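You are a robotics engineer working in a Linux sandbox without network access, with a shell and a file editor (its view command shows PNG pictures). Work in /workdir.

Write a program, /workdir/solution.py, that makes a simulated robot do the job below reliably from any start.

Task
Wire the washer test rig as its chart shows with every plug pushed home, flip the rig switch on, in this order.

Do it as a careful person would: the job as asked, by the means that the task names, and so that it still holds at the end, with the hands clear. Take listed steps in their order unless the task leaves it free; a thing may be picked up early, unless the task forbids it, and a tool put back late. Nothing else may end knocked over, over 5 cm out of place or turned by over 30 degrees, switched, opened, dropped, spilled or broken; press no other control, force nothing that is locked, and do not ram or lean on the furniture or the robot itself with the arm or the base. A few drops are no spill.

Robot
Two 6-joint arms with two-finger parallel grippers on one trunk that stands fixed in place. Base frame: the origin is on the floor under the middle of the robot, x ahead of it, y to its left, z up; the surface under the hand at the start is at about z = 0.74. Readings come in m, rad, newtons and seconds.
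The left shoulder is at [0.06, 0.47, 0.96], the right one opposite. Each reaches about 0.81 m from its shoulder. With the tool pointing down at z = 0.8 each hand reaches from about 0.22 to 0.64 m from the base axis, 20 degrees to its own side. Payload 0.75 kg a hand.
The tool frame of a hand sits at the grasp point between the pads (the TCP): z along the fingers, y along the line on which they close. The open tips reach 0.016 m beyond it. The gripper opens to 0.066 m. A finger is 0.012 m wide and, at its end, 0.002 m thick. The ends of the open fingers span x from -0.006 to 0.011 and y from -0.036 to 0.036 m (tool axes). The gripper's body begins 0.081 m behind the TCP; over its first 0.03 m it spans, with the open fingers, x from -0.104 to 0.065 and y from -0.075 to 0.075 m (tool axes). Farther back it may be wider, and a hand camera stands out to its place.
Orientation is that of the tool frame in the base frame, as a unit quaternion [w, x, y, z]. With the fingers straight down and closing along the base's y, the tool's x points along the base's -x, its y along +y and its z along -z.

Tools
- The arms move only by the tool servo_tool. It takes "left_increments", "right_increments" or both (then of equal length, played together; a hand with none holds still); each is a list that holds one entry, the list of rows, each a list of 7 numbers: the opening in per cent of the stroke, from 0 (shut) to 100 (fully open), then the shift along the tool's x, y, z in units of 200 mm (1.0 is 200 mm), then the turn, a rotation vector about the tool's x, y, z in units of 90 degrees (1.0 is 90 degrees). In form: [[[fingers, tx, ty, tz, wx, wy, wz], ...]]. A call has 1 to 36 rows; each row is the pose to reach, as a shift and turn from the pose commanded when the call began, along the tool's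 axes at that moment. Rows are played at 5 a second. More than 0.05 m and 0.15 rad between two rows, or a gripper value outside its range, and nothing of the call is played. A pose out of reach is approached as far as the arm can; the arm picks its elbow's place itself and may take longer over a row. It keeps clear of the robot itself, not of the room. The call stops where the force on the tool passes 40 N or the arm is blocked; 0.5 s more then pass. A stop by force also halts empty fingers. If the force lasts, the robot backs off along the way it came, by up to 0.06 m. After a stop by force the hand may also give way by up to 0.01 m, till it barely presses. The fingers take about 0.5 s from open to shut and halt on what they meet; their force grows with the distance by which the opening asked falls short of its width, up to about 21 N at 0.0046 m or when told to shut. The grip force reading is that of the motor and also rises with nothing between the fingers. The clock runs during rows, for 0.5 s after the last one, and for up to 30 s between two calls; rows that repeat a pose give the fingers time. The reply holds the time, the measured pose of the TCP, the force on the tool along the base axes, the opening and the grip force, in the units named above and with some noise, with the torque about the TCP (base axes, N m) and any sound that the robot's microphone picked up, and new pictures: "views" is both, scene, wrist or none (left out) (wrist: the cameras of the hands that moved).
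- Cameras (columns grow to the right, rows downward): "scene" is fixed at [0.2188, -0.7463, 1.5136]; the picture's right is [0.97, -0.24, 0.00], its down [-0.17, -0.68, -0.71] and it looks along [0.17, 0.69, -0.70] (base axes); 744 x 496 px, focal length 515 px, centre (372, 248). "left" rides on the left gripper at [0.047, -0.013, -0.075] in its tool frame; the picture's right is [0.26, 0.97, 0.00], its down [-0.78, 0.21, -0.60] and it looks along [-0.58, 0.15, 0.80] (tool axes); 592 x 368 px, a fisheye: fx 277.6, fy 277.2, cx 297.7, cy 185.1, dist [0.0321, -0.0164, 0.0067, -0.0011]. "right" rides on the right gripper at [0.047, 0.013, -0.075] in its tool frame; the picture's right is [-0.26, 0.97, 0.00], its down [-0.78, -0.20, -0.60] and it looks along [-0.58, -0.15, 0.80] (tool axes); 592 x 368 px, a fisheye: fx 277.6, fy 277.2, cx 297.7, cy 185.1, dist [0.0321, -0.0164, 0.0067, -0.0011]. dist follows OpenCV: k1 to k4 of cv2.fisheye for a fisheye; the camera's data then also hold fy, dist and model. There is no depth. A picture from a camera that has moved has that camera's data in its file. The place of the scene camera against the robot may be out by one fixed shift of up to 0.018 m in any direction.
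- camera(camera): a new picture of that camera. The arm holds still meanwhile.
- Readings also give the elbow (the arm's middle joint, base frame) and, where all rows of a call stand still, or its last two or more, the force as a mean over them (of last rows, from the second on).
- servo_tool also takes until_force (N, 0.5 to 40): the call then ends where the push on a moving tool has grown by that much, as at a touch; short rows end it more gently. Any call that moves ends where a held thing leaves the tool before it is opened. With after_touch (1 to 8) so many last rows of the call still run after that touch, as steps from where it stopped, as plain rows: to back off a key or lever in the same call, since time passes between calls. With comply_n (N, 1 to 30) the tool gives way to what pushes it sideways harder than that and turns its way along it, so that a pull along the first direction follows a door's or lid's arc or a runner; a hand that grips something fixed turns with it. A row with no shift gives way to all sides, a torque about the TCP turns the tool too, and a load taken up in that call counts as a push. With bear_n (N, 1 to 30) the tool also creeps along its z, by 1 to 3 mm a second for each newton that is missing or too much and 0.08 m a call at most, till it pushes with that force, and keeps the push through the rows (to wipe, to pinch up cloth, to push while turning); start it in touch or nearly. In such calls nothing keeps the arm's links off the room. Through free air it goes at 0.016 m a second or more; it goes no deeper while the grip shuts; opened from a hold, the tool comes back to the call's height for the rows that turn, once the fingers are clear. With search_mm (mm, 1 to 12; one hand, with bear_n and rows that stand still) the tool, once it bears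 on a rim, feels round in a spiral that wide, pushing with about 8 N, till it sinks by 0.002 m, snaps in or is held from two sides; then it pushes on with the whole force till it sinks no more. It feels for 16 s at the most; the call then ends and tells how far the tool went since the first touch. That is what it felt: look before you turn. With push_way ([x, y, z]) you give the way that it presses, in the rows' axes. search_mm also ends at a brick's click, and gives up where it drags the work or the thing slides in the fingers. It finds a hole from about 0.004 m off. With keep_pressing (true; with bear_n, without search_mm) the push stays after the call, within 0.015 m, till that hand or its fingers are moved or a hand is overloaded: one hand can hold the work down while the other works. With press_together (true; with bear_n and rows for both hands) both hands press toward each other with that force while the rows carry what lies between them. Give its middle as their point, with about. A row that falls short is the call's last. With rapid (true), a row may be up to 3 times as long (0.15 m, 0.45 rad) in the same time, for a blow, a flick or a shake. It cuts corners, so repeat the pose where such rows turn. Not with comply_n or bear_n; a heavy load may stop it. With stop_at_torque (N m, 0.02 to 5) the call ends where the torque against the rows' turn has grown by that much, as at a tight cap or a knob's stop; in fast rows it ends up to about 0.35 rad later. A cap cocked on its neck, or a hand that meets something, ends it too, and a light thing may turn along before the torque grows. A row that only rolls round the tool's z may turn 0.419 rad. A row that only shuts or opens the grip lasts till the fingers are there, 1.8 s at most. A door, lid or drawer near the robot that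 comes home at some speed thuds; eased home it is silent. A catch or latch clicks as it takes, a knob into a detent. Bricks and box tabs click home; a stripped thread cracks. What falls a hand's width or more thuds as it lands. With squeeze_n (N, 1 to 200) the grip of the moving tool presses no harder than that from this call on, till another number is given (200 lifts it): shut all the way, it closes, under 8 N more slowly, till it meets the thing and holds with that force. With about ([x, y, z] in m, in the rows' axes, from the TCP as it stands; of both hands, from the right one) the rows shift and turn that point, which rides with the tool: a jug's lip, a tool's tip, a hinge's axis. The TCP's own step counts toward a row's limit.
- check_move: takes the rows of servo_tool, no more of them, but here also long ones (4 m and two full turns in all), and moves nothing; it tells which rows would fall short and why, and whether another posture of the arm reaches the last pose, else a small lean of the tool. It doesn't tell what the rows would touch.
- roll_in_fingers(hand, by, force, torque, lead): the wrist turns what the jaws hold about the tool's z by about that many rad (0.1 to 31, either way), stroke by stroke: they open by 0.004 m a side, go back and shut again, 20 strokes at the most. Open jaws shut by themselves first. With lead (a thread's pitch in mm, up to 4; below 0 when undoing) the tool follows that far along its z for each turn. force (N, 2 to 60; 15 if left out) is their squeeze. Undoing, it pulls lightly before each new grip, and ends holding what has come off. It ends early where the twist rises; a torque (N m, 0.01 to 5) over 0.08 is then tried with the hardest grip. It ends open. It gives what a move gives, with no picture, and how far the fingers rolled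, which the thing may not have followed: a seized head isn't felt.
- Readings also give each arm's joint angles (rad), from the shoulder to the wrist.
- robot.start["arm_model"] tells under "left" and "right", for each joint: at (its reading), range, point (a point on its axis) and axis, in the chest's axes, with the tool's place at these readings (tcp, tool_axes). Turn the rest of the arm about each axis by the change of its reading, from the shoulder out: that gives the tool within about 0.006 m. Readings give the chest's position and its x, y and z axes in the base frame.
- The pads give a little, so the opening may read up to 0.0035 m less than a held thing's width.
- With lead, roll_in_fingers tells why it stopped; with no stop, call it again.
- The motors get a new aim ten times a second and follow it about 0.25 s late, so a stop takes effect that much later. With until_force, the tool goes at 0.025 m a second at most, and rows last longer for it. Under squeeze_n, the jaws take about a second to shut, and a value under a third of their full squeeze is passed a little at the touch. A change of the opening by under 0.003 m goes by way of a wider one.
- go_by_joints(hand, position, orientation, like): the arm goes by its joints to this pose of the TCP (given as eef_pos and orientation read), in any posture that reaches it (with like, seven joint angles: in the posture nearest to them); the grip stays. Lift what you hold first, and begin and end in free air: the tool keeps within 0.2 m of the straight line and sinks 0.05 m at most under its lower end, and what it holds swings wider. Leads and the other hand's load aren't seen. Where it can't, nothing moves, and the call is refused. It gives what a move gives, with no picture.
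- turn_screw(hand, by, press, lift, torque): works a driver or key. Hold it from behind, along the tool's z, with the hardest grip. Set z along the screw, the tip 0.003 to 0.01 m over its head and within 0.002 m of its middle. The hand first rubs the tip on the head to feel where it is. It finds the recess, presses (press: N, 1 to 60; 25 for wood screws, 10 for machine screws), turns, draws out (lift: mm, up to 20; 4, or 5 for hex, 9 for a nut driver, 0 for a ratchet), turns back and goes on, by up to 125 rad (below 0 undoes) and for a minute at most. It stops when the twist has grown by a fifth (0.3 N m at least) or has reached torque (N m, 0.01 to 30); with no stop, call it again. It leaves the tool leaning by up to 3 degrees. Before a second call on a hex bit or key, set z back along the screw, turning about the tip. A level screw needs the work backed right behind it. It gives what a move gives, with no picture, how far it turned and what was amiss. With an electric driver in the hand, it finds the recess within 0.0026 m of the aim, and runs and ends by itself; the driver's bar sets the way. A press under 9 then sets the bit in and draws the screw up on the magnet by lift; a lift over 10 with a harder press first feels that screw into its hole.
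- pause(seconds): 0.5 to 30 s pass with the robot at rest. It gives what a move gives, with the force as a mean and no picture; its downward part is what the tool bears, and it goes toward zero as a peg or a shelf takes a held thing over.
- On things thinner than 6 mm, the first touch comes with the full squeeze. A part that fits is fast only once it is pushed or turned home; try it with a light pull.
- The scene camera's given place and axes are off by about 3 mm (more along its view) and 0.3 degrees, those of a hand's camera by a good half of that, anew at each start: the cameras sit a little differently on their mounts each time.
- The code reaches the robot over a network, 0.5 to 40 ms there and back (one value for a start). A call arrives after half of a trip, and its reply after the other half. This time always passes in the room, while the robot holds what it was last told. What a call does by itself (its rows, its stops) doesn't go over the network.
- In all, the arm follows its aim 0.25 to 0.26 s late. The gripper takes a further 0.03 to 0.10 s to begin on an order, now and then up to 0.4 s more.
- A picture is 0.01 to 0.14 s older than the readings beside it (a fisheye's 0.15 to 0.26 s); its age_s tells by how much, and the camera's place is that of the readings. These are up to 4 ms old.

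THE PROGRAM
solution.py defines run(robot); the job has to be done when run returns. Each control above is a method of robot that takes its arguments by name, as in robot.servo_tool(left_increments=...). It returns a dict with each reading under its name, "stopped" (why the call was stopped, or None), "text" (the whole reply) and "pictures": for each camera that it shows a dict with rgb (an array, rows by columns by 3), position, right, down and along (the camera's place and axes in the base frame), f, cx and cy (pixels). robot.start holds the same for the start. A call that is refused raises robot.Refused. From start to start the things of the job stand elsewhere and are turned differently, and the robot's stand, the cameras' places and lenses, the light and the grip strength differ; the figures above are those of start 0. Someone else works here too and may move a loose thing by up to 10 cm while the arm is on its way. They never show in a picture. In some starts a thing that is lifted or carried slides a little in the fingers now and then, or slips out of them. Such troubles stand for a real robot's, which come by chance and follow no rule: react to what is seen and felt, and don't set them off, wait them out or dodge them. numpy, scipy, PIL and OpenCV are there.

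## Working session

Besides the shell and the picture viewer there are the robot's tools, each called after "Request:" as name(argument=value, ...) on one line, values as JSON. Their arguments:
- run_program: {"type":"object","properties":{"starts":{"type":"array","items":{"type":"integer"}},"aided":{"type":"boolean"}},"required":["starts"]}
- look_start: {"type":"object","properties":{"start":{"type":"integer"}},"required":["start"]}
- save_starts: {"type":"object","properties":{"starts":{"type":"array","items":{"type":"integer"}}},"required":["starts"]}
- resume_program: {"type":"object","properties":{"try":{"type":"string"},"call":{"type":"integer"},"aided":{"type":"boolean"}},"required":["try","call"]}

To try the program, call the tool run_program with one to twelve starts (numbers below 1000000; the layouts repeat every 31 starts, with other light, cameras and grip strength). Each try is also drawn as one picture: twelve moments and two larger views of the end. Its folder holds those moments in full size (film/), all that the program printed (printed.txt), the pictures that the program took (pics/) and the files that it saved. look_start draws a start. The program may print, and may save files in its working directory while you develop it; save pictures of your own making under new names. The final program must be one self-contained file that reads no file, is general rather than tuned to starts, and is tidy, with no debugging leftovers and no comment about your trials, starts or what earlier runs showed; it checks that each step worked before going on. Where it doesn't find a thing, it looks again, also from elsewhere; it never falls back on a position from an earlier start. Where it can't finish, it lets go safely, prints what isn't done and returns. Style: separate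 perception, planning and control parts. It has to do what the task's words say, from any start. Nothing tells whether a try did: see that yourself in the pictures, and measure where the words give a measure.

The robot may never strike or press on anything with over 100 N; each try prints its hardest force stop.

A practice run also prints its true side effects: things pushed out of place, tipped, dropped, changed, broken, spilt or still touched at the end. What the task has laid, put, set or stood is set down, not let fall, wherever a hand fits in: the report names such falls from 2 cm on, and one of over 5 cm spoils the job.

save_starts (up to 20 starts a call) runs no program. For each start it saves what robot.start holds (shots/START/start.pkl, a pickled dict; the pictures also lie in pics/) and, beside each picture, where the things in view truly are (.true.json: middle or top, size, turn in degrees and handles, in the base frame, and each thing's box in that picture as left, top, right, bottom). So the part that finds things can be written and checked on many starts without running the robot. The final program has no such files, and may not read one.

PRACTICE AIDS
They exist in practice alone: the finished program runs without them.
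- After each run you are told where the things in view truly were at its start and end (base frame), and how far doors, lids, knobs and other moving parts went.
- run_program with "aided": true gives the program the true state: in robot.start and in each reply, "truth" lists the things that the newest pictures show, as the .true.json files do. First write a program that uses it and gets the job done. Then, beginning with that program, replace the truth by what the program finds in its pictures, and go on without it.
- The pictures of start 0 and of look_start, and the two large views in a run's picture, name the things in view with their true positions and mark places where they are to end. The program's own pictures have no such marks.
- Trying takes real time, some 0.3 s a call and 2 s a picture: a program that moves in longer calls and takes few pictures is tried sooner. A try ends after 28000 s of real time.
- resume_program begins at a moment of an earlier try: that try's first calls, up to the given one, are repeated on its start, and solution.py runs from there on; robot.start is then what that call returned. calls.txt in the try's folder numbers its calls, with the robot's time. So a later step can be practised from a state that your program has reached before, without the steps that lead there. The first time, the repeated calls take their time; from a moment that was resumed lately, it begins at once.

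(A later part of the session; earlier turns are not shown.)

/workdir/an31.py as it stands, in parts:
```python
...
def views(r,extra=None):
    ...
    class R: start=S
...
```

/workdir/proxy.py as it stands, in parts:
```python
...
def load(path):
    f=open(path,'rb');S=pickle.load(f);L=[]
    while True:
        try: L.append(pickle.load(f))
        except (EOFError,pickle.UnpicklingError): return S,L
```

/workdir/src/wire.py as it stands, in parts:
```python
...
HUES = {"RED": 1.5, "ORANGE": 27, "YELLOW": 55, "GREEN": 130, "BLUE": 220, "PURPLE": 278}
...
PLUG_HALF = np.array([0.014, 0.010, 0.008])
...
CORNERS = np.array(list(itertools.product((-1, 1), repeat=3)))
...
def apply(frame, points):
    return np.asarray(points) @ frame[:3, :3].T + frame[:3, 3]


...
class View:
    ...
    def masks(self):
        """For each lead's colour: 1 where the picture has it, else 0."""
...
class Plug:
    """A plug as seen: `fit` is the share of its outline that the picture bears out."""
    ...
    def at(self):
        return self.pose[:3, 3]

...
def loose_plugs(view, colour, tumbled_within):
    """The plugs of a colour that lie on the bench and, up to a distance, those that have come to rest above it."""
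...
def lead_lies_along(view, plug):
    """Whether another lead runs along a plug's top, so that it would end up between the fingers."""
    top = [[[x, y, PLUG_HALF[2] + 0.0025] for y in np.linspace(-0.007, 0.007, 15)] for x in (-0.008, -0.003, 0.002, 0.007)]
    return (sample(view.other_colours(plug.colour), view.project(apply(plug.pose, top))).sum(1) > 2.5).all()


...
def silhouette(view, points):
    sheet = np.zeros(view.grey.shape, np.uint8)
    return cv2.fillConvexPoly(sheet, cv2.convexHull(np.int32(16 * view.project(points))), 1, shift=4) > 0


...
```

```bash
cd /workdir; cat src/p5_plan.py; cat src/p6_arm.py
```

```text
# ======================================================================================
# Planning
# ======================================================================================
# Solids as (lower corner, upper corner): the bench, the rig's board, its boxes and the parts on it.
FIXED_SOLIDS = np.array([
    [(-1, -1, -1), (1, 1, -0.006)],
    [(BOARD_FRONT, -0.45, 0), (0.14, 0.45, FRONT_Z[0])],
    [(0, -0.44, 0), (0.14, 0.44, FRONT_Z[1])],
    [(0.02, -0.44, 0), (0.14, 0.44, 0.125)],
])
TRAVEL_Z = 0.13
OPENING_Z = 0.09
CARRY_Z = 0.056
CARRY_X = -0.10
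HOVER = 0.045
STAND_OFF = 0.012
RELEASE_OPENING = 0.031
HOVER_OPENING = 0.042


def hand_points(opening):
    """Points on the outside of the hand, in the tool's frame."""
    depth = np.linspace(0, 0.066, 12)
    faces = [side * (opening / 2 + outer * (0.002 + 0.38 * depth)) for side in (-1, 1) for outer in (0, 1)]
    points = [np.c_[edge + slope * depth, face, FINGERTIP[2] - depth]
              for edge, slope in ((-0.002, -0.39), (0.003, -0.06), (0.008, 0.27)) for face in faces]
    for x, half_width, z in ((-0.04, 0.075, -0.075), (0.025, 0.075, -0.075), (0.065, 0.025, -0.072),
                             (-0.10, 0.035, -0.095), (-0.122, 0.035, -0.12)):
        points.append(np.array([[x, y, z] for y in np.linspace(-half_width, half_width, 5)]))
    return np.concatenate(points)


def solids_of(sockets):
    """All that the hand must not touch: the fixed solids and the plugs that are in."""
    half = np.array([0.02, *PLUG_HALF[1:]])
    plugs = [[-0.02, socket.y, SOCKET_Z] + np.array([-half, half]) for socket in sockets if socket.filled]
    return np.concatenate([FIXED_SOLIDS, np.reshape(plugs, (-1, 2, 3))])


def clearance(tool, opening, solids):
    """The least distance between the hand and the solids; below zero if it is in one."""
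    points = apply(tool, hand_points(opening))[:, None]
    return np.maximum(solids[:, 0] - points, points - solids[:, 1]).max(-1).min()


def strain(arm, tool):
    """How near a pose takes the arm to the ends of its reach or to a straight wrist; inf if too near."""
    joints = arm.joints_for(tool)
    if joints is None:
        return np.inf
    room = np.r_[arm.chain.room(joints)[[1, 2, 3, 5]], joints[4]]
    spare = (room - [0.025, 0.35, 0.9, 0.15, 0.18]) / [0.25, 0.4, 0.8, 0.3, 0.25]
    return np.inf if spare.min() < 0 else 3 * (np.maximum(1 - spare, 0) ** 2).sum()


def within_reach(arm, tools):
    return [tool for tool in tools if strain(arm, tool) < np.inf]


def pose_cost(arm, tool, opening, solids):
    """How bad it is to work at a pose; inf if it can't be done."""
    gap = clearance(tool, opening, solids)
    return np.inf if gap < 0.001 else strain(arm, tool) + max(0.005 - gap, 0) / 0.002


def grasp_pose(tilt, setback, swivel=0):
    """The tool in the frame of a level plug: its fingertips low on the body and short of the front."""
    lean = np.radians(tilt)
    tips = [0.006 * np.tan(lean) - 0.001 - setback, 0, 0.005 * abs(np.sin(lean)) - 0.0055]
    return hand_pose(tips, tilt, swivel) @ pose(-FINGERTIP)


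@dataclass
class Plan:
    """Which arm takes a plug how, and the plug's goal.

    The hand comes `swivel` degrees askew, and the closing fingers turn the plug into line.
    """
    cost: float
    arm: "Arm"
    tilt: float
    setback: float
    swivel: float
    goal: np.ndarray

    @property
    def is_relay(self):
        return self.goal[2, 3] < SOCKET_Z

    def tool_at(self, plug):
        return level(plug.pose) @ grasp_pose(self.tilt, self.setback, self.swivel)


def plan_move(arms, plug, goal, solids, tilts=(15, 20, 25, 30, 35, 40, 45)):
    """The easiest way to take a plug and bring it to `goal`, or None."""
    best = Plan(np.inf, None, 0, 0, 0, goal)
    for arm, tilt, setback in itertools.product(arms, tilts, (0, 0.004)):
        cost = abs(tilt - 24) / 20 + 100 * setback
        if cost < best.cost:
            cost += 1.5 * pose_cost(arm, goal @ grasp_pose(tilt, setback), RELEASE_OPENING, solids)
        for swivel in (0, -12, 12, -24, 24):
            plan = Plan(cost + (swivel / 16) ** 2, arm, tilt, setback, swivel, goal)
            if plan.cost < best.cost:
                plan.cost += pose_cost(arm, plan.tool_at(plug), RELEASE_OPENING, solids)
                best = min(best, plan, key=lambda option: option.cost)
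    return best if best.arm else None


def plan_relay(arms, plug, socket, solids, view):
    """A move to a place on the bench, free in this picture, from which the plug is easier to plug in; or None."""
    places = []
    turned = heading(plug.pose)
    across = np.linspace(min(plug.at[1], socket.y) - 0.02, max(plug.at[1], socket.y) + 0.02, 6)
    for x, y, yaw in itertools.product((-0.09, -0.125, -0.16), across, {0, 0.35 * turned}):
        place = Plug(plug.colour, pose([x, y, PLUG_HALF[2]], [0, 0, np.radians(yaw)]))
        if onward := plan_move(arms, place, socket.home, solids, (20, 30, 40)):
            places.append((onward.cost + 5 * norm(place.at - plug.at) + 25 * clutter(view, place), place.pose))
    options = []
    for cost, place in sorted(places, key=lambda entry: entry[0]):
        if plan := plan_move(arms, plug, place, solids, (-10, 0, 10, 25, 40)):
            plan.cost += cost
            options.append(plan)
        if len(options) == 4:
            break
    return min(options, key=lambda plan: plan.cost, default=None)


def fitted_grasp(plug, plan, room):
    """The tool's pose and opening for a grasp with so much room on each side; it stays above a lead that is close."""
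    left, right = np.clip((np.array(room) - 0.002) / 2, 0.004, 0.006)
    opening = 2 * PLUG_HALF[1] + left + right + 0.01 * abs(np.sin(np.radians(plan.swivel)))
    return pose([0, 0, 0.003 * (min(room) < 0.008)]) @ plan.tool_at(plug) @ pose([0, (left - right) / 2, 0]), opening


def squared_grasp(plug, swivel, tool):
    """The tool's pose in the frame of a plug that the fingers have just centred and turned into line."""
    grasp = inv(level(plug.pose) @ pose(turn=[0, 0, np.radians(swivel)])) @ tool
    return hand_pose([grasp[0, 3], 0, grasp[2, 3]], np.degrees(np.arctan2(-grasp[2, 0], -grasp[0, 0])))


def sweeping_way(spots, onward):
    """The way in which a lead that takes up these spots of a plug is best pushed.

    One that lies across goes back, away from where the plug is bound.  One that lies along rises toward
    the rig, so it passes over the nose more easily than over the tail.
    """
    along = np.linalg.svd(spots - spots.mean(0), full_matrices=False)[2][0]
    if abs(along[0]) < abs(along[1]):
        return -onward - [1, 0]
    return 2 * np.array([abs(along[1]), -np.sign(along[1]) * along[0]])


def clearing_stroke(taken, plug, plan, gap, solids):
    """How the shut fingers sweep other leads, which take up the points `taken`, out of the way of a grasp.

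    Returns the tool's poses where they come down, where they stop and over the grasp, all `gap` above
    the plug's top; None if nothing is in the way.
    """
    tool = plan.tool_at(plug)
    along = tool[:3, 2]
    rise = plug.at[2] + PLUG_HALF[2] + gap - apply(tool, FINGERTIP + [FINGERTIP_HALF, 0, 0])[2]
    skim = tool @ pose([0, 0, rise / along[2]])
    frame = pose(apply(skim, FINGERTIP), [0, 0, np.radians(heading(tool) + 180)])
    spots = apply(inv(frame), taken - np.outer((taken[:, 2] - frame[2, 3]) / along[2], along))[:, :2]
    caught = spots[(np.abs(spots) < [0.013, RELEASE_OPENING / 2 + 0.003]).all(1)]
    if len(caught) < 5:
        return None
    liked = sweeping_way(caught, unit(apply(inv(frame), plan.goal[:3, 3])[:2]))
    log("  liked", liked * 10)  #dbg

    def shifted(shift):
        return pose(frame[:3, :2] @ shift) @ skim

    def push_from(entry):
        return unit(caught[np.argsort(norm(caught - entry, axis=1))[:max(len(caught) // 4, 5)]].mean(0) - entry)

    def cost(entry):
        hit = (np.abs(spots - entry) < [0.0085, 0.005]).all(1).sum()
        return 0.01 * hit + norm(entry) - 0.005 * push_from(entry) @ liked

    for entry in sorted(grid_shifts(*np.eye(2), 0.024, 0.003), key=cost)[:20]:
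        stroke = shifted(entry), shifted(0.01 * push_from(entry)), skim
        if all(pose_cost(plan.arm, way, 0, solids) < np.inf for way in stroke):
            return stroke
    return None


def tipping_stroke(plug, plan, side):
    """The tool's poses between which the shut fingers push a plug that lies on its side over to one side."""
    rise = 2 * PLUG_HALF[1] - 0.002 - plug.at[2]
    return [level(plug.pose) @ pose([0, side * y, rise]) @ grasp_pose(plan.tilt, 0) for y in (-0.017, 0.01)]


def lifting_path(start, x):
    """A plug's way up to the carrying height, and back from the rig to `x` if it is nearer than that."""
    rise = CARRY_Z - start[2, 3]
    return [pose([0, 0, rise / 3]) @ start, pose([min(x - start[0, 3], 0), 0, rise]) @ start]


def carry_path(start, goal):
    """A plug's way from where it lies to just before its goal: low, but over the plugs that are in."""
    if abs(start[1, 3] - goal[1, 3]) < 0.02:
        return lifting_path(start, -0.07)
    return lifting_path(start, CARRY_X) + [pose([CARRY_X - goal[0, 3], 0, CARRY_Z - goal[2, 3]]) @ goal]


def wiping_path(socket):
    """A plug's way out of a socket and down the rig's front, so that its nose takes along a lead that hangs there."""
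    nose_tips = ((-0.016, 0), (-0.016, 0.016), (-0.002, 0.016), (-0.002, -0.016), (-0.024, -0.016))
    return [pose([x - NOSE_LENGTH, 0, z]) @ socket.home for x, z in nose_tips]


def on_bench(tool, grasp):
    """A pose of the tool lowered until the plug in it, or a fingertip, all but touches the bench."""
    body = np.r_[CORNERS * (PLUG_HALF - 0.001), [NOSE_TIP - [0, 0, 0.004]]]
    lowest = min(apply(tool @ inv(grasp), body)[:, 2].min(), apply(tool, hand_points(0))[:, 2].min())
    return pose([min(-0.05 - tool[0, 3], 0), 0, 0.002 - lowest]) @ tool


def way_out(arm):
    """The pose that draws a low hand back along its fingers until they may open; none if it isn't low."""
    rise = OPENING_Z - arm.tool[2, 3]
    ways = [arm.tool @ pose([0, 0, -rise]), pose([0, 0, rise]) @ arm.tool]
    return within_reach(arm, ways)[:1] if rise > 0.005 else []


def way_up(arm):
    """The pose that takes the hand straight up to the travelling height; none if it is about there."""
    tool = arm.tool
    rise = TRAVEL_Z - tool[2, 3]
    ways = [pose([0, 0, rise]) @ tool, tool @ pose([0, 0, -rise]), tool @ pose([0, 0, -rise / 2])]
    return within_reach(arm, ways)[:1] if rise > 0.02 else []


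def vantage(arms, liked_arm, place, away, liked_tilt, yaw):
    """An arm and a pose from which `place` shows between the open fingers, `away` beyond them."""
    options = []
    for arm, tilt in itertools.product(arms, (0, 12, 24, 36, 48)):
        tool = hand_pose(place, tilt, yaw) @ pose([0.25 * away - 0.005, 0, -away])
        cost = pose_cost(arm, tool, FULL_OPENING, FIXED_SOLIDS) + abs(tilt - liked_tilt) / 25
        options.append((cost + 1.5 * (arm is not liked_arm), arm, tool))
    cost, arm, tool = min(options, key=lambda option: option[0])
    if cost == np.inf:
        raise Trouble("no hand can look there")
    return arm, tool


def switch_pose(arms):
    """The arm for the switch, and its pose with the shut fingertips where the lever stands upright."""
    options = []
    for arm, tilt in itertools.product(arms, (20, 25, 30, 35, 40, 45)):
        tips = LEVER_PIVOT + [0, 0, 0.007 + FINGERTIP_HALF * np.sin(np.radians(tilt))]
        tool = hand_pose(tips, tilt) @ pose(-FINGERTIP)
        options.append((strain(arm, tool) + abs(tilt - 25) / 20, arm, tool))
    return min(options, key=lambda option: option[0])[1:]


def pair_up(sockets, loose):
    """Give the known loose plugs their sockets, such that the two ends of a lead don't cross."""
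    pairs = []
    for colour, plugs in loose.items():
        empty = [socket for socket in sockets if socket.colour == colour and not socket.filled]
        pairs += min((list(zip(plugs, order)) for order in itertools.permutations(empty)),
                     key=lambda choice: sum((plug.at[1] - socket.y) ** 2 for plug, socket in choice))
    return pairs


def lead_path(plugs, length):
    """Roughly how a lead lies, given its plugs' poses: back from each, bulging a little, and across."""
    tails = np.array([apply(plug, [-PLUG_HALF[0] - TAIL_LENGTH, 0, 0])[:2] for plug in plugs])
    span = abs(tails[0, 1] - tails[1, 1])
    back = tails[:, 0].mean() - (length + 0.043 - span) / 2
    legs = []
    for plug, (x, y) in zip(plugs, tails):
        depth, out = max(x - back, 0.03), np.sign(y - tails[:, 1].mean())
        legs.append([plug[:2, 3], (x, y), (x - 0.55 * depth, y + 0.11 * out * depth), (x - 0.85 * depth, y),
                     (x - depth, y - out * min(0.05, span / 2))])
    bends = legs[0] + legs[1][::-1]
    return np.concatenate([np.linspace(a, b, 20) for a, b in zip(bends, bends[1:])])


def drawn_after(plug, socket):
    """A loose plug's pose once the other end of its lead has been brought to a socket."""
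    reach = 0.85 * LEAD_LENGTHS[plug.colour]
    shift = np.clip(plug.at[1], socket.y - reach, socket.y + reach) - plug.at[1]
    return pose([-0.45 * abs(shift), shift, 0]) @ level(plug.pose) @ pose(turn=[0, 0, -9 * shift])


def snagging(path, own_path, socket):
    """How likely a plug, at the start of its own lead's path, is to snag on a lead that was laid over it.

    That lead may cover the plug; or it lies on the plug's cable, and the way to the socket leads over it.
    """
    loop = np.float32([(0, path[0, 1]), *path, (0, path[-1, 1])])
    inside = np.clip([cv2.pointPolygonTest(loop, tuple(point), True) / 0.015
                      for point in (own_path[0], (-0.04, socket.y), *own_path[20:80:10])], -1, 1)
    parted = (1 - inside[0] * inside[1:]) / 2
    return 2 * parted[0] * parted[1:].max() + covering(path, own_path[0])


def covering(path, place):
    return np.clip((0.034 - norm(path - place, axis=1).min()) / 0.022, 0, 1) ** 2


def next_pair(pairs, sockets, side):
    """The plug and socket to do next, in the order that least often snags, swings or drags a lead.

    `side` is that of the arm at work, which is kept where that costs nothing.
    """
    plugs = {socket.name: plug for plug, socket in pairs}
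    by_name = {socket.name: socket for socket in sockets}
    ends = {colour: frozenset(socket.name for socket in sockets if socket.colour == colour) for colour in HUES}
    mate = {name: min(ends[socket.colour] - {name}) for name, socket in by_name.items()}

    @lru_cache(None)
    def path_from(name, loose):
        """The path of a lead from one of its ends, with these of its ends still loose."""
        def pose_of(end):
            if end not in loose:
                return by_name[end].home
            return plugs[end].pose if mate[end] in loose else drawn_after(plugs[end], by_name[mate[end]])

        return lead_path([pose_of(name), pose_of(mate[name])], LEAD_LENGTHS[by_name[name].colour])

    @lru_cache(None)
    def hindrance(name, colour, loose):
        """What a lead adds to the cost of filling the socket `name`, with these ends of both leads loose."""
        socket, theirs = by_name[name], loose & ends[colour]
        own_path = path_from(name, loose & ends[socket.colour])
        if colour == socket.colour:
            if len(theirs) == 1:
                return 0
            other = plugs[mate[name]].at[1]
            squeeze = (abs(other - plugs[name].at[1]) - abs(other - socket.y)) / LEAD_LENGTHS[colour]
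            return 7 * max(squeeze, 0) ** 2 + 2 * abs(drawn_after(plugs[mate[name]], socket)[1, 3] - other)
        path = path_from(min(ends[colour]), theirs)
        if len(theirs) == 2:
            return 0.3 * covering(path, own_path[0])
        return snagging(path, own_path, socket) * (1.5 - len(theirs) / 2)

    def cost(name, loose, last_side):
        own_side = 1 if by_name[name].y + plugs[name].at[1] > 0.08 else -1
        own = sum(hindrance(name, colour, loose & (ends[colour] | {name, mate[name]})) for colour in HUES)
        return own + 0.03 * (own_side != last_side) + least_cost(loose - {name}, own_side)

    @lru_cache(None)
    def least_cost(loose, last_side):
        return min((cost(name, loose, last_side) for name in loose), default=0)

    log("order cost", float(least_cost(frozenset(plugs), side)))  #dbg
    return min(pairs, key=lambda pair: cost(pair[1].name, frozenset(plugs), side) + 0.4 * pair[1].setbacks)

# ======================================================================================
# Control: one arm
# ======================================================================================
class Arm:
    """Moves one arm to true poses, allowing for its calibration and for the friction in its joints.

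    A joint only turns once its command leads it by enough to beat the friction.  `lead` is the
    estimate of command minus reading, so that a joint that is to turn back is first told to cross
    that dead band.
    """
    DEAD_BAND = np.array([0.0025, 0.012, 0.006, 0.0025, 0.0027, 0.003])
    STIFFNESS = 220
    MAX_ROWS = 36
    ROW_UNITS = np.array([0.2] * 3 + [np.pi / 2] * 3)

    def __init__(self, robot, hand, calibration):
        self.robot, self.hand, self.calibration = robot, hand, calibration
        self.chain = calibration.chains[hand]
        self.side = 1 if hand == "left" else -1
        self.grip = FULL_OPENING
        self.lead = np.zeros(6)
        self.mount = None
        self.trim = np.eye(4)
        self.note(robot.start)

    def note(self, reply):
        """Take in the readings of a reply; the tool's pose tells the joints more finely than they read."""
        self.reply = reply
        self.opening = reply[f"{self.hand}_opening"]
        self.force = np.array(reply[f"{self.hand}_force"])  #dbg
        coarse = np.array(reply[f"{self.hand}_joint angles"])[self.chain.used]
        turn = Rotation.from_quat(np.roll(reply[f"{self.hand}_orientation"], -1)).as_matrix()
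        tool, points, axes = self.chain.lines(coarse)
        trust = np.array([1e4] * 3 + [1.6e3] * 3)
        rates = turn_rates(points, axes, tool) * trust[:, None]
        error = twist(inv(tool) @ pose(reply[f"{self.hand}_eef_pos"], turn)) * trust
        self.joints = coarse + np.linalg.solve(rates.T @ rates + 2e3 ** 2 * np.eye(6), rates.T @ error)

    @property
    def tool(self):
        return self.calibration.tool(self.hand, self.joints) @ self.trim

    def trim_to(self, view):
        """Take up what the calibration misses hereabouts, from the pose of a picture just taken."""
        if self.mount is not None:
            self.trim = inv(self.calibration.tool(self.hand, self.joints)) @ view.pose @ self.mount

    def joints_for(self, goal):
        """The joint readings at which the tool is truly at `goal`, or None if it can't get there."""
        offsets = self.calibration.offsets(self.hand)
        joints = self.chain.reach(self.calibration.rig @ goal @ inv(self.trim))
        return None if joints is None or self.chain.room(joints - offsets).min() < 0 else joints - offsets

    def band(self, joints):
        """The leads at which each joint begins to turn down and up; the shoulder's grows with its load."""
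        points = self.chain.lines(joints)[1]
        low = -self.DEAD_BAND.copy()
        low[1] = -0.002 - 0.078 * norm((points[2] + points[4])[:2] / 2 - points[1, :2])
        return low, self.DEAD_BAND

    def lead_for(self, joints, turn):
        low, high = self.band(joints)
        return np.where(turn > 0.0007, high, np.where(turn < -0.0007, low, np.clip(self.lead, low, high)))

    def rows_through(self, aims):
        """The commands with more put between them, so that no step is too long for a row."""
        rows = [self.joints + self.lead]
        for aim in aims:
            change = twist(inv(self.chain.tool(rows[-1])) @ self.chain.tool(aim))
            count = max(norm(change[:3]) / 0.045, norm(change[3:]) / 0.135)
            rows += list(np.linspace(rows[-1], aim, int(count) + 2)[1:])
        return rows[1:]

    def play(self, aims, grip, **options):
        """Send commands, given as joint angles, in as few calls as may be; False if they were stopped."""
        aims, self.grip = self.rows_through(aims), grip
        while aims:
            count = len(aims) if len(aims) <= self.MAX_ROWS else self.MAX_ROWS - 6
            batch, aims = aims[:count], aims[count:]
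            origin = inv(self.chain.tool(self.joints + self.lead))
            rows = [[100 * grip / FULL_OPENING, *(twist(origin @ self.chain.tool(aim)) / self.ROW_UNITS).tolist()]
                    for aim in batch]
            try:
                self.note(self.robot.servo_tool(**{f"{self.hand}_increments": [rows]}, **({} if aims else options)))
            except self.robot.Refused as refusal:
                raise Trouble(f"a move was refused ({refusal})") from refusal
            if self.reply["stopped"]:
                self.lead = np.zeros(6)
                return False
            self.lead = batch[-1] - self.joints
        return True

    def move(self, *goals, grip=None, speed=0.15, hold=2, free=True, **options):
        """Go through poses, evenly in the joints, at `speed` (m/s); `free` says that nothing is touched."""
        target, aims = self.joints, []
        for goal in goals:
            start, target = target, self.joints_for(goal)
            if target is None:
                raise Trouble(f"the {self.hand} arm can't reach a pose")
            change = twist(inv(self.chain.tool(start)) @ self.chain.tool(target))
            count = max(norm(change[:3]) * 5 / speed, norm(change[3:]) / 0.1, np.abs(target - start).max() / 0.15)
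            ends = [joints + self.lead_for(joints, target - start) for joints in (start, target)]
            aims += list(np.linspace(*ends, int(count) + 2)[1:])
        done = self.play(aims + aims[-1:] * hold, self.grip if grip is None else grip, **options)
        if done and free:
            turned = self.joints - start
            self.lead = self.lead_for(self.joints, turned * (np.abs(turned) > 0.003))
        return done

    def miss(self, goal, point):
        """How far a point that rides with the tool is from where `goal` puts it."""
        return apply(self.tool, point) - apply(goal, point)

    def approach(self, start, goal, point, within, tries, **options):
        """Bring a point to within a box round its goal; each new try comes from `start`, so friction acts alike."""
        self.move(goal, hold=1, **options)
        log("   near", self.miss(goal, point) * 1000)  #dbg
        for _ in range(tries):
            if (np.abs(self.miss(goal, point)) < within).all():
                break
            self.move(start @ inv(goal) @ start, start, speed=0.04)
            self.move(goal, hold=1, speed=0.04)
            log("   near", self.miss(goal, point) * 1000)  #dbg

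    def set_grip(self, grip, rows=3, **options):
        return self.play([self.joints + self.lead] * rows, grip, **options)

    def shove(self, distance, force):
        """Advance the command into the rig by a distance, and by as much again as adds a force that way."""
        tool, points, axes = self.chain.lines(self.joints)
        rates = turn_rates(points, axes, tool)
        way = np.r_[self.tool[0, :3], 0, 0, 0]
        aim = self.joints + self.lead
        further = aim + np.linalg.lstsq(rates, distance * way, rcond=1e-3)[0] + force * way @ rates / self.STIFFNESS
        return self.play([(aim + further) / 2, further, further], self.grip)

    def relax(self):
        """Stop pressing on whatever is touched."""
        self.play([self.joints + self.lead / 2, self.joints, self.joints], self.grip)

    def holds_plug(self):
        return self.grip == 0 and 2 * PLUG_HALF[2] - 0.0035 < self.opening < 2 * PLUG_HALF[1] + 0.0015

    def holds_it_on_side(self):
        return self.opening < 2 * PLUG_HALF[2] + 0.001

    def heard(self, sound):
        return any(line.startswith("heard") and sound in line for line in self.reply["text"].splitlines())
```

```bash
cd /workdir; cat src/p7_job.py; cat an40.py; cat an31.py; cat res.py
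```

```text
# ======================================================================================
# Control: getting about and looking
# ======================================================================================
class Hands:
    """Both arms, of which one at a time is over the bench, and what their cameras have seen."""

    def __init__(self, robot):
        self.calibration = Calibration({hand: Chain(robot.start, hand) for hand in ("left", "right")})
        self.arms = [Arm(robot, hand, self.calibration) for hand in self.calibration.chains]
        self.eyes = Eyes(self.calibration)
        self.unparked = list(self.arms)
        self.sockets = []

    def from_base(self, tool):
        return inv(self.calibration.rig) @ tool

    def back_out(self, arm):
        if way := way_out(arm):
            arm.move(*way, speed=0.08, hold=0)

    def park(self, arm):
        self.back_out(arm)
        arm.move(*way_up(arm), self.from_base(hand_pose([0.30, 0.45 * arm.side, 1.02], 5)), speed=0.2, hold=0)
        self.unparked = [other for other in self.unparked if other is not arm]

    def travel(self, arm, goal, grip=FULL_OPENING):
        """Bring a hand to a pose over the bench, with the other one out of the way, and look."""
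        for other in self.unparked:
            if other is not arm:
                self.park(other)
        self.unparked = [arm]
        self.back_out(arm)
        way = way_up(arm) if norm(arm.tool[:2, 3] - goal[:2, 3]) > 0.06 else []
        if not arm.move(*way, goal, grip=grip, speed=0.2, views="wrist"):
            arm.move(*way_up(arm), goal, speed=0.1, views="wrist")
        return self.look(arm)

    def look(self, arm):
        if arm.hand not in arm.reply["pictures"]:
            arm.set_grip(arm.grip, 1, views="wrist")
        view = self.eyes.place(arm.hand, arm.joints, arm.reply["pictures"][arm.hand])
        if view:
            arm.trim_to(view)
            if not arm.holds_plug():
                self.eyes.note_plugs(view, self.sockets)
        return view

    def look_at(self, place, away, arm=None, tilt=12, yaw=0):
        """Look at a place between the open fingers, if it may be with this arm, tilt and heading."""
        return self.travel(*vantage(self.arms, arm or self.unparked[-1], place, away, tilt, yaw))

    def look_from(self, arm, place, tilts, yaw=0):
        """Look from a place at the first of some tilts that is in reach; None if there is none."""
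        tools = within_reach(arm, [hand_pose(place, tilt, yaw) for tilt in tilts])
        return self.travel(arm, tools[0]) if tools else None

    def find_rig(self, arm):
        for x, y, z, tilt in ((0.36, 0.2, 0.96, 35), (0.34, 0.08, 0.98, 30), (0.34, 0.3, 0.94, 40), (0.3, 0.15, 1, 25)):
            if self.travel(arm, self.from_base(hand_pose([x, y * arm.side, z], tilt)), grip=0):
                return
        raise Trouble(f"the {arm.hand} hand's camera didn't find the rig")

    def read_chart(self, arm, chart, aside, z):
        """Look at the chart between the fingers, if it isn't read yet."""
        place = [-0.18, chart.y + aside, z]
        if not chart.is_read() and (view := self.look_from(arm, place, (22, 30, 38), -8 * arm.side)):
            chart.read(view, self.calibration.rig)
            log("chart", len(chart.colours), len(chart.names), chart.y)  #dbg

    def survey(self):
        """Find the rig with each hand, read its plates and the chart, and see where the plugs lie."""
        chart = Chart()
        for arm in self.arms:
            self.find_rig(arm)
            views = [self.look_from(arm, [-0.15, 0.03 * arm.side, 0.14], (40, 30))]
            self.read_chart(arm, chart, 0, 0.25)
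            views += [self.look_from(arm, [-0.17, y * arm.side, 0.17], (0, 10, 20, 30)) for y in (0.08, 0.25, 0.42)]
            arm.mount = find_mount([view for view in views if view], arm.chain.tool(arm.joints))
        for arm, z, aside in itertools.product(self.arms[::-1], (0.22, 0.29), (0, 0.09, -0.09, 0.04, -0.04)):
            self.read_chart(arm, chart, aside, z)
        for away, y in itertools.product((0.08, 0.05, 0.12), PLATE_SOCKETS):
            if y not in self.eyes.plates.values():
                self.look_at([0, y, SOCKET_Z + 0.02], away, tilt=36)
        if not chart.is_read() or len(self.eyes.plates) < len(PLATE_SOCKETS):
            raise Trouble("the chart or the plates could not be read")
        for letter, y in CONTROLLER_SOCKETS.items():
            colour, name = chart.colours[letter], chart.names[letter]
            self.sockets += [Socket(letter, y, colour), Socket(name, self.eyes.plates[name], colour)]

    def search(self):
        """Look over the bench from one place after another until every loose plug is known."""
        for x, z, spots in ((-0.17, 0.17, (0.08, 0.25, 0.42)), (-0.11, 0.14, (0.0, 0.16, 0.33, 0.5)),
                            (-0.25, 0.16, (0.04, 0.2, 0.36, 0.52))):
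            for arm, y in itertools.product(self.arms, spots):
                sides = {np.sign(sum(socket.y for socket in self.sockets if socket.colour == colour))
                         for colour in self.eyes.missing(self.sockets)}
                if arm.side in sides or sides and y < 0.2:
                    self.look_from(arm, [x, y * arm.side, z], (0, 10, 20, 30))

    def find_again(self, view, plug, within):
        """A loose plug as this picture shows it."""
        found = nearest(loose_plugs(view, plug.colour, 0.22), plug.at, within)
        if found is None:
            self.eyes.forget(plug)
            snap(view, plug.pose, "lost")  #dbg
            raise Trouble(f"the {plug.colour} plug isn't where it was")
        log("  seen", found.at * 1000, heading(found.pose), "fit", found.fit, "up", found.pose[2, 2], "marks", view.n)  #dbg
        snap(view, found.pose, "seen")  #dbg
        return found


# ======================================================================================
# Control: the job
# ======================================================================================
MAX_TRIES = 7
MAX_WIPES = 3
# Where one try after another aims a plug's nose: toward the arm's own side, and up.
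FEED_OFFSETS = np.array([(0.3, 0.3), (1, 1), (1.5, 2.2), (0, 0), (0, -2), (-1.5, 0)]) / 1000


class Wirer(Hands):
    """Does the job step by step, and checks each step."""

    # ---------------------------------------------------------------- taking a plug
    def plan(self, plug, socket, view):
        solids = solids_of(self.sockets)
        plan = plan_move(self.arms, plug, socket.home, solids)
        is_awkward = plug.is_on_side and (plug.is_raised or abs(heading(plug.pose)) > 70 or socket.tries % 3 == 0)
        if plan is None or plan.cost > 7 or is_awkward:
            plan = plan_relay(self.arms, plug, socket, solids, view) or plan
        if plan is None:
            raise Trouble(f"no hand can take the {plug.colour} plug")
        log("  plan", plan.arm.hand, plan.cost, plan.tilt, plan.setback, plan.swivel, plan.goal[:3, 3] * 1000)  #dbg
        return plan

    def stroke(self, arm, entry, end):
        """Come down with the fingers shut, and sweep sideways."""
        arm.move(entry @ pose([0, 0, -0.03]), grip=0, speed=0.08)
        arm.move(entry @ pose([0, 0, -0.008]), speed=0.08, hold=1)
        arm.move(entry, end, speed=0.04, hold=1, free=False)
        log("  stroke", (apply(entry, FINGERTIP)) * 1000, apply(end, FINGERTIP) * 1000, arm.miss(end, FINGERTIP) * 1000, arm.force)  #dbg

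    def hover(self, plug, plan):
        """Bring the open fingers over a plug; returns the plug and the picture of it from there."""
        view = self.travel(plan.arm, plan.tool_at(plug) @ pose([0, 0, -HOVER]), grip=HOVER_OPENING)
        return self.find_again(view, plug, 0.025), view

    def uncover(self, plug, plan, views):
        """Sweep other leads off a plug; returns the plug and the latest picture of it."""
        taken, view = leads_over(views, plug, np.arange(0.004, 0.04, 0.002), 0.036), views[-1]
        solids, place = solids_of(self.sockets), plug.at
        for gap in (0.001, -0.0005, -0.0015, -0.0025):
            if not (stroke := clearing_stroke(taken, plug, plan, gap, solids)):
                break
            self.stroke(plan.arm, *stroke[:2])
            opening = HOVER_OPENING if clearance(stroke[2], HOVER_OPENING, solids) > 0.002 else RELEASE_OPENING
            plan.arm.move(stroke[2], grip=opening, speed=0.04, free=False, views="wrist")
            view = self.look(plan.arm)
            plug = self.find_again(view, plug, 0.04)
            if norm(plug.at - place) > 0.005:
                log("  stroke moved the plug")  #dbg
                return self.hover(plug, plan)
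            taken = leads_over([view], plug, [0.0105, 0.0125], PLUG_HALF[1] - 0.002)
        return plug, view

    def close_on(self, arm, plug, tool, opening):
        """Lower the open fingers round a plug, to the pose `tool`, and shut them."""
        above = tool @ pose([0, 0, -0.016])
        tries = 0 if norm(arm.miss(above, FINGERTIP)) < 0.012 else 2
        arm.approach(above @ pose([0, 0, -0.008]), above, FINGERTIP, 0.002, tries, grip=opening, speed=0.08)
        arm.move(tool, speed=0.05, hold=1, free=False)
        log("  down", arm.miss(tool, FINGERTIP) * 1000, arm.force)  #dbg
        if norm(arm.miss(tool, FINGERTIP)) < 0.006:
            arm.set_grip(0)
        log("  shut", arm.opening * 1000)  #dbg
        if not arm.holds_plug():
            arm.set_grip(opening)
            arm.move(tool @ pose([0, 0, -HOVER]), speed=0.08)
            raise Trouble(f"the fingers didn't get hold of the {plug.colour} plug")

    def pick(self, plug, plan, overview, tries):
        """Take a plug off the bench as planned; returns the tool's pose in the plug's frame."""
        arm = plan.arm
        plug, view = self.hover(plug, plan)
        if plug.is_on_side and not plan.is_relay and not plug.is_raised:
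            self.stroke(arm, *tipping_stroke(plug, plan, (-1) ** tries))
            raise Trouble(f"the {plug.colour} plug lay on its side")
        if plug.is_raised or plug.is_on_side:
            tool, opening = plan.tool_at(plug), RELEASE_OPENING
        else:
            plug, view = self.uncover(plug, plan, [overview, view])
            if lead_lies_along(view, plug) and tries < MAX_TRIES - 2:
                raise Trouble(f"a lead still lies along the {plug.colour} plug")
            tool, opening = fitted_grasp(plug, plan, room_beside(view, plug))
        log("  room", np.array(room_beside(view, plug)) * 1000)  #dbg
        if pose_cost(arm, tool, opening, solids_of(self.sockets)) == np.inf:
            raise Trouble(f"the {plug.colour} plug lies otherwise than it seemed")
        self.close_on(arm, plug, tool, opening)
        self.eyes.forget(plug)
        grasp = squared_grasp(plug, plan.swivel, arm.tool)
        drawn_out = arm.tool @ inv(grasp) @ pose([-0.028, 0, 0.002]) @ grasp
        if nose_is_covered(view, plug) and strain(arm, drawn_out) < np.inf:
            log("  drawn out")  #dbg
            arm.move(drawn_out, speed=0.05, hold=1, free=False)
        return grasp

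    # ---------------------------------------------------------------- with a plug in the hand
    def carry(self, arm, path, grasp, **options):
        """Take the held plug along a path, leaving out what strains the arm."""
        *ways, goal = [way @ grasp for way in path]
        arrived = arm.move(*within_reach(arm, ways), goal, speed=0.1, **options)
        if not arm.holds_plug():
            raise Trouble("the plug slipped out of the fingers")
        if not arrived:
            raise Trouble("the hand was held back")

    def measure_grasp(self, arm, colour, grasp):
        """The tool's pose in the frame of the held plug, as the camera shows it."""
        view = self.look(arm)
        plug = held_plug(view, colour, arm.tool @ inv(grasp))
        log("  held", plug.fit, twist(grasp @ inv(arm.tool) @ plug.pose) * 1000, "marks", view.n)  #dbg
        snap(view, plug.pose, "held")  #dbg
        return inv(plug.pose) @ arm.tool if plug.fit > 0.5 else grasp

    def let_go(self, arm):
        """Open the fingers, draw the hand back along them, and look."""
        arm.relax()
        for _ in range(3):
            if arm.opening < RELEASE_OPENING - 0.005:
                arm.set_grip(RELEASE_OPENING, 2)
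        arm.move(arm.tool @ pose([0, 0, -HOVER]), speed=0.08, views="wrist")
        return self.look(arm)

    def lay_down(self, arm, tool, grasp):
        """Set the held plug on the bench, with the tool turned as at `tool` and at its place."""
        tool = on_bench(tool, grasp)
        way = [pose([min(CARRY_X - arm.tool[0, 3], 0), 0, 0]) @ arm.tool, pose([0, 0, CARRY_Z - PLUG_HALF[2]]) @ tool]
        arm.move(*within_reach(arm, way), pose([0, 0, 0.008]) @ tool, speed=0.1, hold=1)
        arm.move(tool, speed=0.04, free=False)
        self.let_go(arm)

    def enter(self, arm, aim, grasp):
        """Feed the nose in as if the socket were where `aim` puts the plug; True if it went in."""
        def tool_at(depth):
            return pose([depth - NOSE_LENGTH, 0, 0]) @ aim @ grasp

        nose = apply(inv(grasp), NOSE_TIP)
        arm.approach(tool_at(-0.011), tool_at(-0.004), nose, [0.003, 0.0012, 0.0013], 3, speed=0.04)
        arm.move(tool_at(0.009), speed=0.02, hold=1, free=False)
        log("   feed", (apply(arm.tool, nose) - [0, *aim[1:3, 3]]) * 1000, arm.force)  #dbg
        if apply(arm.tool, nose)[0] < 0.004:
            arm.shove(0.002, 0)
            log("   feed", (apply(arm.tool, nose) - [0, *aim[1:3, 3]]) * 1000, arm.force)  #dbg
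        return apply(arm.tool, nose)[0] > 0.004 and arm.holds_plug()

    def push_home(self, arm, socket, grasp):
        """Push a plug whose nose is in its socket until it snaps; False if it proves not to be in."""
        nose = apply(inv(grasp), NOSE_TIP)
        for distance, force in [(0.003, 4)] + [(0.0012, 2)] * 10:
            moved = arm.heard("snap") or arm.shove(distance, force)
            depth, *aside = apply(arm.tool, nose) - [0, socket.y, SOCKET_Z]
            log("   push", np.r_[depth, aside] * 1000, arm.force, moved, arm.heard("snap"))  #dbg
            socket.latched = arm.heard("snap")
            if socket.latched or not moved or depth > NOSE_LENGTH + 0.003 or not arm.holds_plug():
                break
            if depth < 0.0055 and norm(aside) > 0.003:
                return False
        return socket.latched or depth > 0.0055 or not moved

    def insert(self, arm, socket, grasp):
        """Bring the held plug to its socket and push it in; it is still held afterward."""
        before = pose([-NOSE_LENGTH - STAND_OFF, 0, 0]) @ socket.home
        path = carry_path(arm.tool @ inv(grasp), socket.home)
        for outward, up in FEED_OFFSETS:
            self.carry(arm, [*path, pose([-0.008, 0, 0]) @ before, before], grasp, views="wrist")
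            grasp, path = self.measure_grasp(arm, socket.colour, grasp), []
            if pose_cost(arm, socket.home @ grasp, 2 * PLUG_HALF[1], solids_of(self.sockets)) == np.inf:
                break
            aim = pose([0, arm.side * outward, up]) @ socket.home
            if self.enter(arm, aim, grasp) and self.push_home(arm, socket, grasp):
                if socket.latched or socket.wipes == MAX_WIPES:
                    return
                socket.wipes += 1
                arm.relax()
                path = wiping_path(socket)
        raise Trouble(f"the {socket.colour} plug didn't go into {socket.name}")

    # ---------------------------------------------------------------- plugs that are in
    def push_again(self, plug, socket):
        """Take hold of a plug that stands out of its socket and push it; returns a picture of it."""
        others = [other for other in self.sockets if other is not socket]
        plan = plan_move(self.arms, plug, socket.home, solids_of(others))
        if plan is None:
            raise Trouble(f"no hand can take the plug in {socket.name}")
        grasp = grasp_pose(plan.tilt, plan.setback)
        view = self.travel(plan.arm, level(plug.pose) @ grasp @ pose([0, 0, -HOVER]), grip=RELEASE_OPENING)
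        plug = seated_plug(view, socket.colour, socket.home)
        if socket.has_home(plug) or plug.fit < 0.5:
            return view
        self.close_on(plan.arm, plug, level(plug.pose) @ grasp, RELEASE_OPENING)
        self.push_home(plan.arm, socket, inv(level(plug.pose)) @ plan.arm.tool)
        return self.let_go(plan.arm)

    def secure(self, socket, view):
        """See that a plug is home: look from elsewhere if it doesn't show well, and push again if it stands out."""
        fits = []
        for tilt, yaw in ((24, 0), (36, 15), (12, -15), (24, 0), (None, None)):
            plug = seated_plug(view, socket.colour, socket.home)
            log("  seated", socket.name, plug.fit, twist(inv(socket.home) @ plug.pose) * 1000)  #dbg
            snap(view, plug.pose, "in " + socket.name)  #dbg
            fits.append(plug.fit)
            if socket.has_home(plug):
                socket.latched = True
                return
            if max(fits[-2:]) < 0.25 and len(fits) > 1:
                socket.filled = socket.latched = False
                raise Trouble(f"there is no plug in {socket.name}")
            if plug.fit > 0.6:
                socket.latched = False
                view = self.push_again(plug, socket) if tilt else view
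            elif tilt:
                view = self.look_at(socket.home[:3, 3], 0.05, tilt=tilt, yaw=yaw)

    def inspect(self):
        """Look once more at every plug that was put in, since later work may have pulled on its lead."""
        side = self.unparked[-1].side
        unseen = sorted((socket for socket in self.sockets if socket.filled), key=lambda socket: -side * socket.y)
        while unseen:
            first = unseen[0]
            near = [socket for socket in unseen if abs(socket.y - first.y) < 0.11]
            view = self.look_at([-PLUG_HALF[0], np.mean([socket.y for socket in near]), SOCKET_Z], 0.09, tilt=24)
            for socket in near:
                plug = seated_plug(view, socket.colour, socket.home)
                log("  inspect", socket.name, plug.fit, twist(inv(socket.home) @ plug.pose) * 1000)  #dbg
                snap(view, plug.pose, "ok " + socket.name)  #dbg
                if socket.has_home(plug):
                    socket.latched = True
                    unseen.remove(socket)
            if first in unseen:
                unseen.remove(first)
                self.attempt(self.secure, first, self.look_at(first.home[:3, 3], 0.05, tilt=24))

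    # ---------------------------------------------------------------- the wiring
    def attempt(self, action, *arguments):
        """Do a step that may fail; False if it did."""
        try:
            action(*arguments)
        except Trouble as trouble:
            print(f"Setback: {trouble}.")
            log("TROUBLE", trouble)  #dbg
            return False
        return True

    def wire(self, plug, socket):
        """One try at bringing a plug into its socket, or at least to a better place on the bench."""
        log("wire", plug.colour, socket.name, plug.at * 1000, heading(plug.pose))  #dbg
        likely = plan_move(self.arms, plug, socket.home, FIXED_SOLIDS, (20, 35))
        overview = self.look_at(plug.at, 0.11, likely and likely.arm)
        plug = self.find_again(overview, plug, 0.12)
        if any(other is not socket and norm(known.at - plug.at) < 0.015
               for known, other in pair_up(self.sockets, self.eyes.loose)):
            raise Trouble(f"this {plug.colour} plug is the one for the other socket")
        plan = self.plan(plug, socket, overview)
        grasp = self.pick(plug, plan, overview, socket.tries)
        arm, picked_at = plan.arm, plan.arm.tool
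        try:
            if plan.is_relay:
                self.carry(arm, lifting_path(picked_at @ inv(grasp), -0.07), grasp)
                return self.lay_down(arm, plan.goal @ grasp, grasp)
            if arm.holds_it_on_side():
                raise Trouble(f"the {plug.colour} plug rolled over in the fingers")
            self.insert(arm, socket, grasp)
        except Trouble:
            if arm.holds_plug():
                self.lay_down(arm, picked_at, grasp)
            raise
        socket.filled = True
        self.secure(socket, self.let_go(arm))

    def wire_all(self):
        """Fill the empty sockets, as far as their plugs can be found and the tries last."""
        while empty := [socket for socket in self.sockets if not socket.filled and socket.tries < MAX_TRIES]:
            self.search()
            pairs = [pair for pair in pair_up(self.sockets, self.eyes.loose) if pair[1] in empty]
            if not pairs:
                return
            plug, socket = next_pair(pairs, self.sockets, self.unparked[-1].side)
            socket.tries += 1
            socket.setbacks += not self.attempt(self.wire, plug, socket)

    # ---------------------------------------------------------------- the switch
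    def flip_switch(self):
        """Push the lever over with the shut fingertips, a little farther at each try; True once it is on."""
        arm, tool = switch_pose(self.arms)
        watch = pose([-0.03, 0, 0.045]) @ tool
        for end in (-0.002, 0, 0.002):
            if switch_is_on(self.travel(arm, watch)):
                return True
            arm.move(pose([-0.034, 0, 0.004]) @ tool, grip=0, speed=0.08)
            arm.approach(pose([-0.032, 0, 0]) @ tool, pose([-0.022, 0, 0]) @ tool, FINGERTIP, 0.0015, 2, speed=0.05)
            for x in np.linspace(-0.010, end, 3):
                moved = arm.move(pose([x, 0, 0]) @ tool, speed=0.03, hold=1, free=False)
                log("   flip", apply(arm.tool, FINGERTIP) * 1000, arm.force)  #dbg
                if arm.heard("click") or not moved:
                    break
            arm.move(pose([-0.02, 0, 0.003]) @ tool, watch, speed=0.08)
        return switch_is_on(self.travel(arm, watch))

    def is_wired(self):
        return bool(self.sockets) and all(socket.latched for socket in self.sockets)


def run(robot):
    robot = Proxy(robot)  #dbg
    wirer = Wirer(robot)
    switched_on = False
    try:
        wirer.survey()
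        for _ in range(4):
            wirer.wire_all()
            wirer.inspect()
            if wirer.is_wired():
                switched_on = wirer.flip_switch()
                break
    except Trouble as trouble:
        print(f"Stopped: {trouble}.")
    for arm in wirer.unparked:
        wirer.attempt(wirer.park, arm)
    if switched_on:
        print("Done: every plug is home and the rig is switched on.")
    else:
        unwired = [socket.name for socket in wirer.sockets if not socket.latched] if wirer.sockets else ["all"]
        print(f"Not done: the rig is not switched on; sockets left to wire: {', '.join(unwired) or 'none'}.")
from an31 import *
D=pickle.load(open('seen.pkl','rb'));k=0
for r,n,v,c,P,f in D:
    v.grey=cv2.cvtColor(v.rgb,cv2.COLOR_RGB2GRAY).astype(np.float32);p=Plug(c,P,f)
    if not has_its_colour(v,p): print('colour',r,n,c)
    if lead_lies_along(v,p): print('along',r,n,c)
    v.grey=None;v.__dict__.pop('masks')
for r,ns,c in (('027_start150',(10,15,165,166,170,172),None),('027_start149',(148,149,153,155),None)):
  for n,v in views(r):
    if n>max(ns): break
    if n in ns:
        print(r,n,[(p.colour,np.round(p.at[1]*1000),bool(lead_lies_along(v,p))) for c in (('GREEN',) if n>99 else ('ORANGE','YELLOW')) for p in loose_plugs(v,c,0)])
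from replay import *
import time,gc
from mont import mont
import devtools
def views(r,extra=None):
    S,L=load(rundir(r)+'/log.pkl')
    if extra: L=L[:extra[1]]+load(rundir(extra[0])+'/log.pkl')[1]
    class R: start=S
    W=Wirer(R)
    for i,(name,kw,o) in enumerate(L):
        for a in W.arms:
            if a.hand+'_increments' in kw:
                a.note(o)
                if a.hand in o['pictures']:
                    v=W.eyes.place(a.hand,a.joints,o['pictures'][a.hand])
                    if v and a.opening>.025: yield i+1,v
def show(p): return f'{p.colour} {p.at*1000} ypr {Rotation.from_matrix(p.pose[:3,:3]).as_euler("ZYX",degrees=True)} fit {p.fit:.2f}'
if __name__=='__main__':
  for n,v in views('015_start93',('018_start93',77)):
    if n>77:
        t=time.time();print(n,[show(p) for p in loose_plugs(v,'RED',True)],time.time()-t,[show(p) for p in loose_plugs(v,'RED')])
import sys
run,n,body=sys.argv[1],int(sys.argv[2]),sys.argv[3]
open('solution.py','w').write(open('src/wire.py').read()+f'''

def run(robot):
    from rebuild import rebuild
    w, loc = rebuild(globals(), Proxy(robot), "{run}", {n})
    def one(name):
        plug, socket = next(p for p in pair_up(w.sockets, w.eyes.loose) if p[1].name == name)
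        for _ in range(4):
            socket.tries += 1
            if w.attempt(w.wire, plug, socket) and socket.filled:
                return
            w.search()
            plug = next(p for p in pair_up(w.sockets, w.eyes.loose) if p[1].name == name)[0]
    for s in w.sockets: s.tries = 0
    {body}
''')
```

```bash
cd /workdir; cat > an41.py <<'E'
from an31 import *
import wire as Wm
def shares(v,p):
    s=silhouette(v,apply(p.pose,CORNERS*(PLUG_HALF-0.001)))
    d={c:v.masks[c][s].mean() for c in HUES}
    own=d.pop(p.colour);o=max(d,key=d.get)
    return round(float(own),2),o,round(float(d[o]),2)
D=pickle.load(open('seen.pkl','rb'));R=[]
for r,n,v,c,P,f in D:
    v.grey=cv2.cvtColor(v.rgb,cv2.COLOR_RGB2GRAY).astype(np.float32);p=Plug(c,P,f)
    R.append((shares(v,p),r,n,c,round(f,2)))
    v.grey=None;v.__dict__.pop('masks')
print(len(R))
for x in sorted(R)[:15]: print(x)
loose_plugs.__globals__['has_its_colour']=lambda v,p:True
for r,ns,c in (('027_start150',(10,15,165,166,170,172),None),('027_start149',(148,149,153,155),None)):
  for n,v in views(r):
    if n>max(ns): break
    if n in ns:
        print(r,n,[(p.colour,np.round(p.at[1]*1000),shares(v,p),bool(lead_lies_along(v,p))) for c in (('GREEN',) if n>99 else ('ORANGE','YELLOW')) for p in loose_plugs(v,c,0)])
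E
cat replay.py; python3 an41.py; cat vw.py
```

```text
import sys,glob,pickle,os;sys.path.insert(0,'/workdir/src')
import wire
from wire import *
from proxy import load
np.set_printoptions(suppress=True,linewidth=220,precision=1)
def rundir(r): return glob.glob(f'/workdir/runs/*{r}')[0] if 'start' in str(r) else glob.glob(f'/workdir/runs/{int(r):03d}_*')[0]
def replay(r,fresh=False):
    d=rundir(r);f=d+'/views.pkl'
    if os.path.exists(f) and not fresh: return pickle.load(open(f,'rb'))
    S,L=load(d+'/log.pkl')
    class R: start=S
    W=Wirer(R);V={}
    for i,(name,kw,o) in enumerate(L):
        for a in W.arms:
            if a.hand+'_increments' in kw:
                a.note(o)
                if a.hand in o['pictures']:
                    v=W.eyes.place(a.hand,a.joints,o['pictures'][a.hand])
                    if v: v.hand,v.tool,v.opening,v.joints,v.rig=a.hand,a.tool,a.opening,a.joints,W.calibration.rig;V[i+1]=v
    pickle.dump(V,open(f,'wb'));return V
182
((0.62, 'BLUE', 0.22), '020_start101', 105, 'GREEN', np.float64(0.91))
((0.65, 'BLUE', 0.19), '020_start101', 106, 'GREEN', np.float64(0.9))
((0.67, 'GREEN', 0.16), '020_start99', 106, 'BLUE', np.float64(0.94))
((0.69, 'BLUE', 0.15), '020_start101', 196, 'GREEN', np.float64(0.86))
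((0.73, 'GREEN', 0.18), '020_start99', 87, 'BLUE', np.float64(0.91))
((0.74, 'GREEN', 0.11), '020_start103', 122, 'BLUE', np.float64(0.95))
((0.74, 'YELLOW', 0.24), '020_start104', 133, 'ORANGE', np.float64(0.95))
((0.75, 'GREEN', 0.14), '020_start99', 83, 'BLUE', np.float64(0.88))
((0.75, 'GREEN', 0.17), '020_start99', 98, 'BLUE', np.float64(0.91))
((0.76, 'BLUE', 0.16), '020_start101', 110, 'GREEN', np.float64(0.84))
((0.77, 'YELLOW', 0.22), '020_start104', 132, 'ORANGE', np.float64(0.98))
((0.78, 'GREEN', 0.09), '020_start103', 121, 'BLUE', np.float64(0.95))
((0.79, 'GREEN', 0.1), '020_start99', 82, 'BLUE', np.float64(0.94))
((0.79, 'GREEN', 0.11), '020_start99', 94, 'BLUE', np.float64(0.98))
((0.8, 'GREEN', 0.1), '020_start103', 126, 'BLUE', np.float64(0.91))
027_start150 10 [('ORANGE', np.float64(-95.0), (0.96, 'RED', 0.01), False), ('ORANGE', np.float64(-383.0), (0.99, 'RED', 0.01), False), ('ORANGE', np.float64(-148.0), (0.25, 'YELLOW', 0.7), True), ('YELLOW', np.float64(-324.0), (0.88, 'ORANGE', 0.07), False), ('YELLOW', np.float64(-148.0), (0.7, 'ORANGE', 0.25), False)]
027_start150 15 [('ORANGE', np.float64(-95.0), (0.99, 'RED', 0.0), False), ('ORANGE', np.float64(-148.0), (0.28, 'YELLOW', 0.69), True), ('YELLOW', np.float64(-148.0), (0.69, 'ORANGE', 0.28), False)]
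027_start150 165 [('GREEN', np.float64(359.0), (0.91, 'RED', 0.0), False), ('GREEN', np.float64(77.0), (0.66, 'BLUE', 0.21), False)]
027_start150 166 [('GREEN', np.float64(77.0), (0.59, 'BLUE', 0.26), False)]
027_start150 170 [('GREEN', np.float64(94.0), (0.71, 'BLUE', 0.15), False)]
027_start150 172 [('GREEN', np.float64(94.0), (0.62, 'BLUE', 0.22), True)]
027_start149 148 [('GREEN', np.float64(76.0), (0.68, 'BLUE', 0.22), False)]
027_start149 149 [('GREEN', np.float64(76.0), (0.63, 'BLUE', 0.26), False)]
027_start149 153 [('GREEN', np.float64(111.0), (0.69, 'BLUE', 0.13), False)]
027_start149 155 [('GREEN', np.float64(109.0), (0.77, 'YELLOW', 0.01), False)]
import sys,glob,pickle,numpy as np
from mont import mont
from proxy import load
run=glob.glob(f'runs/*{sys.argv[1]}')[0] if 'start' in sys.argv[1] else glob.glob(f'runs/{int(sys.argv[1]):03d}_*')[0]
S,L=load(run+'/log.pkl');ims=[];lab=[]
for n in sys.argv[4:]:
    for h,p in L[int(n)-1][2]['pictures'].items():
        im=np.clip(255*(p['rgb'][...,::-1]/255.)**.75,0,255).astype(np.uint8)
        ims.append(im if h=='scene' else im[::-1,::-1]);lab.append(f'{n} {h}')
mont(ims,int(sys.argv[2]),'v/m.png',float(sys.argv[3]),lab)
```

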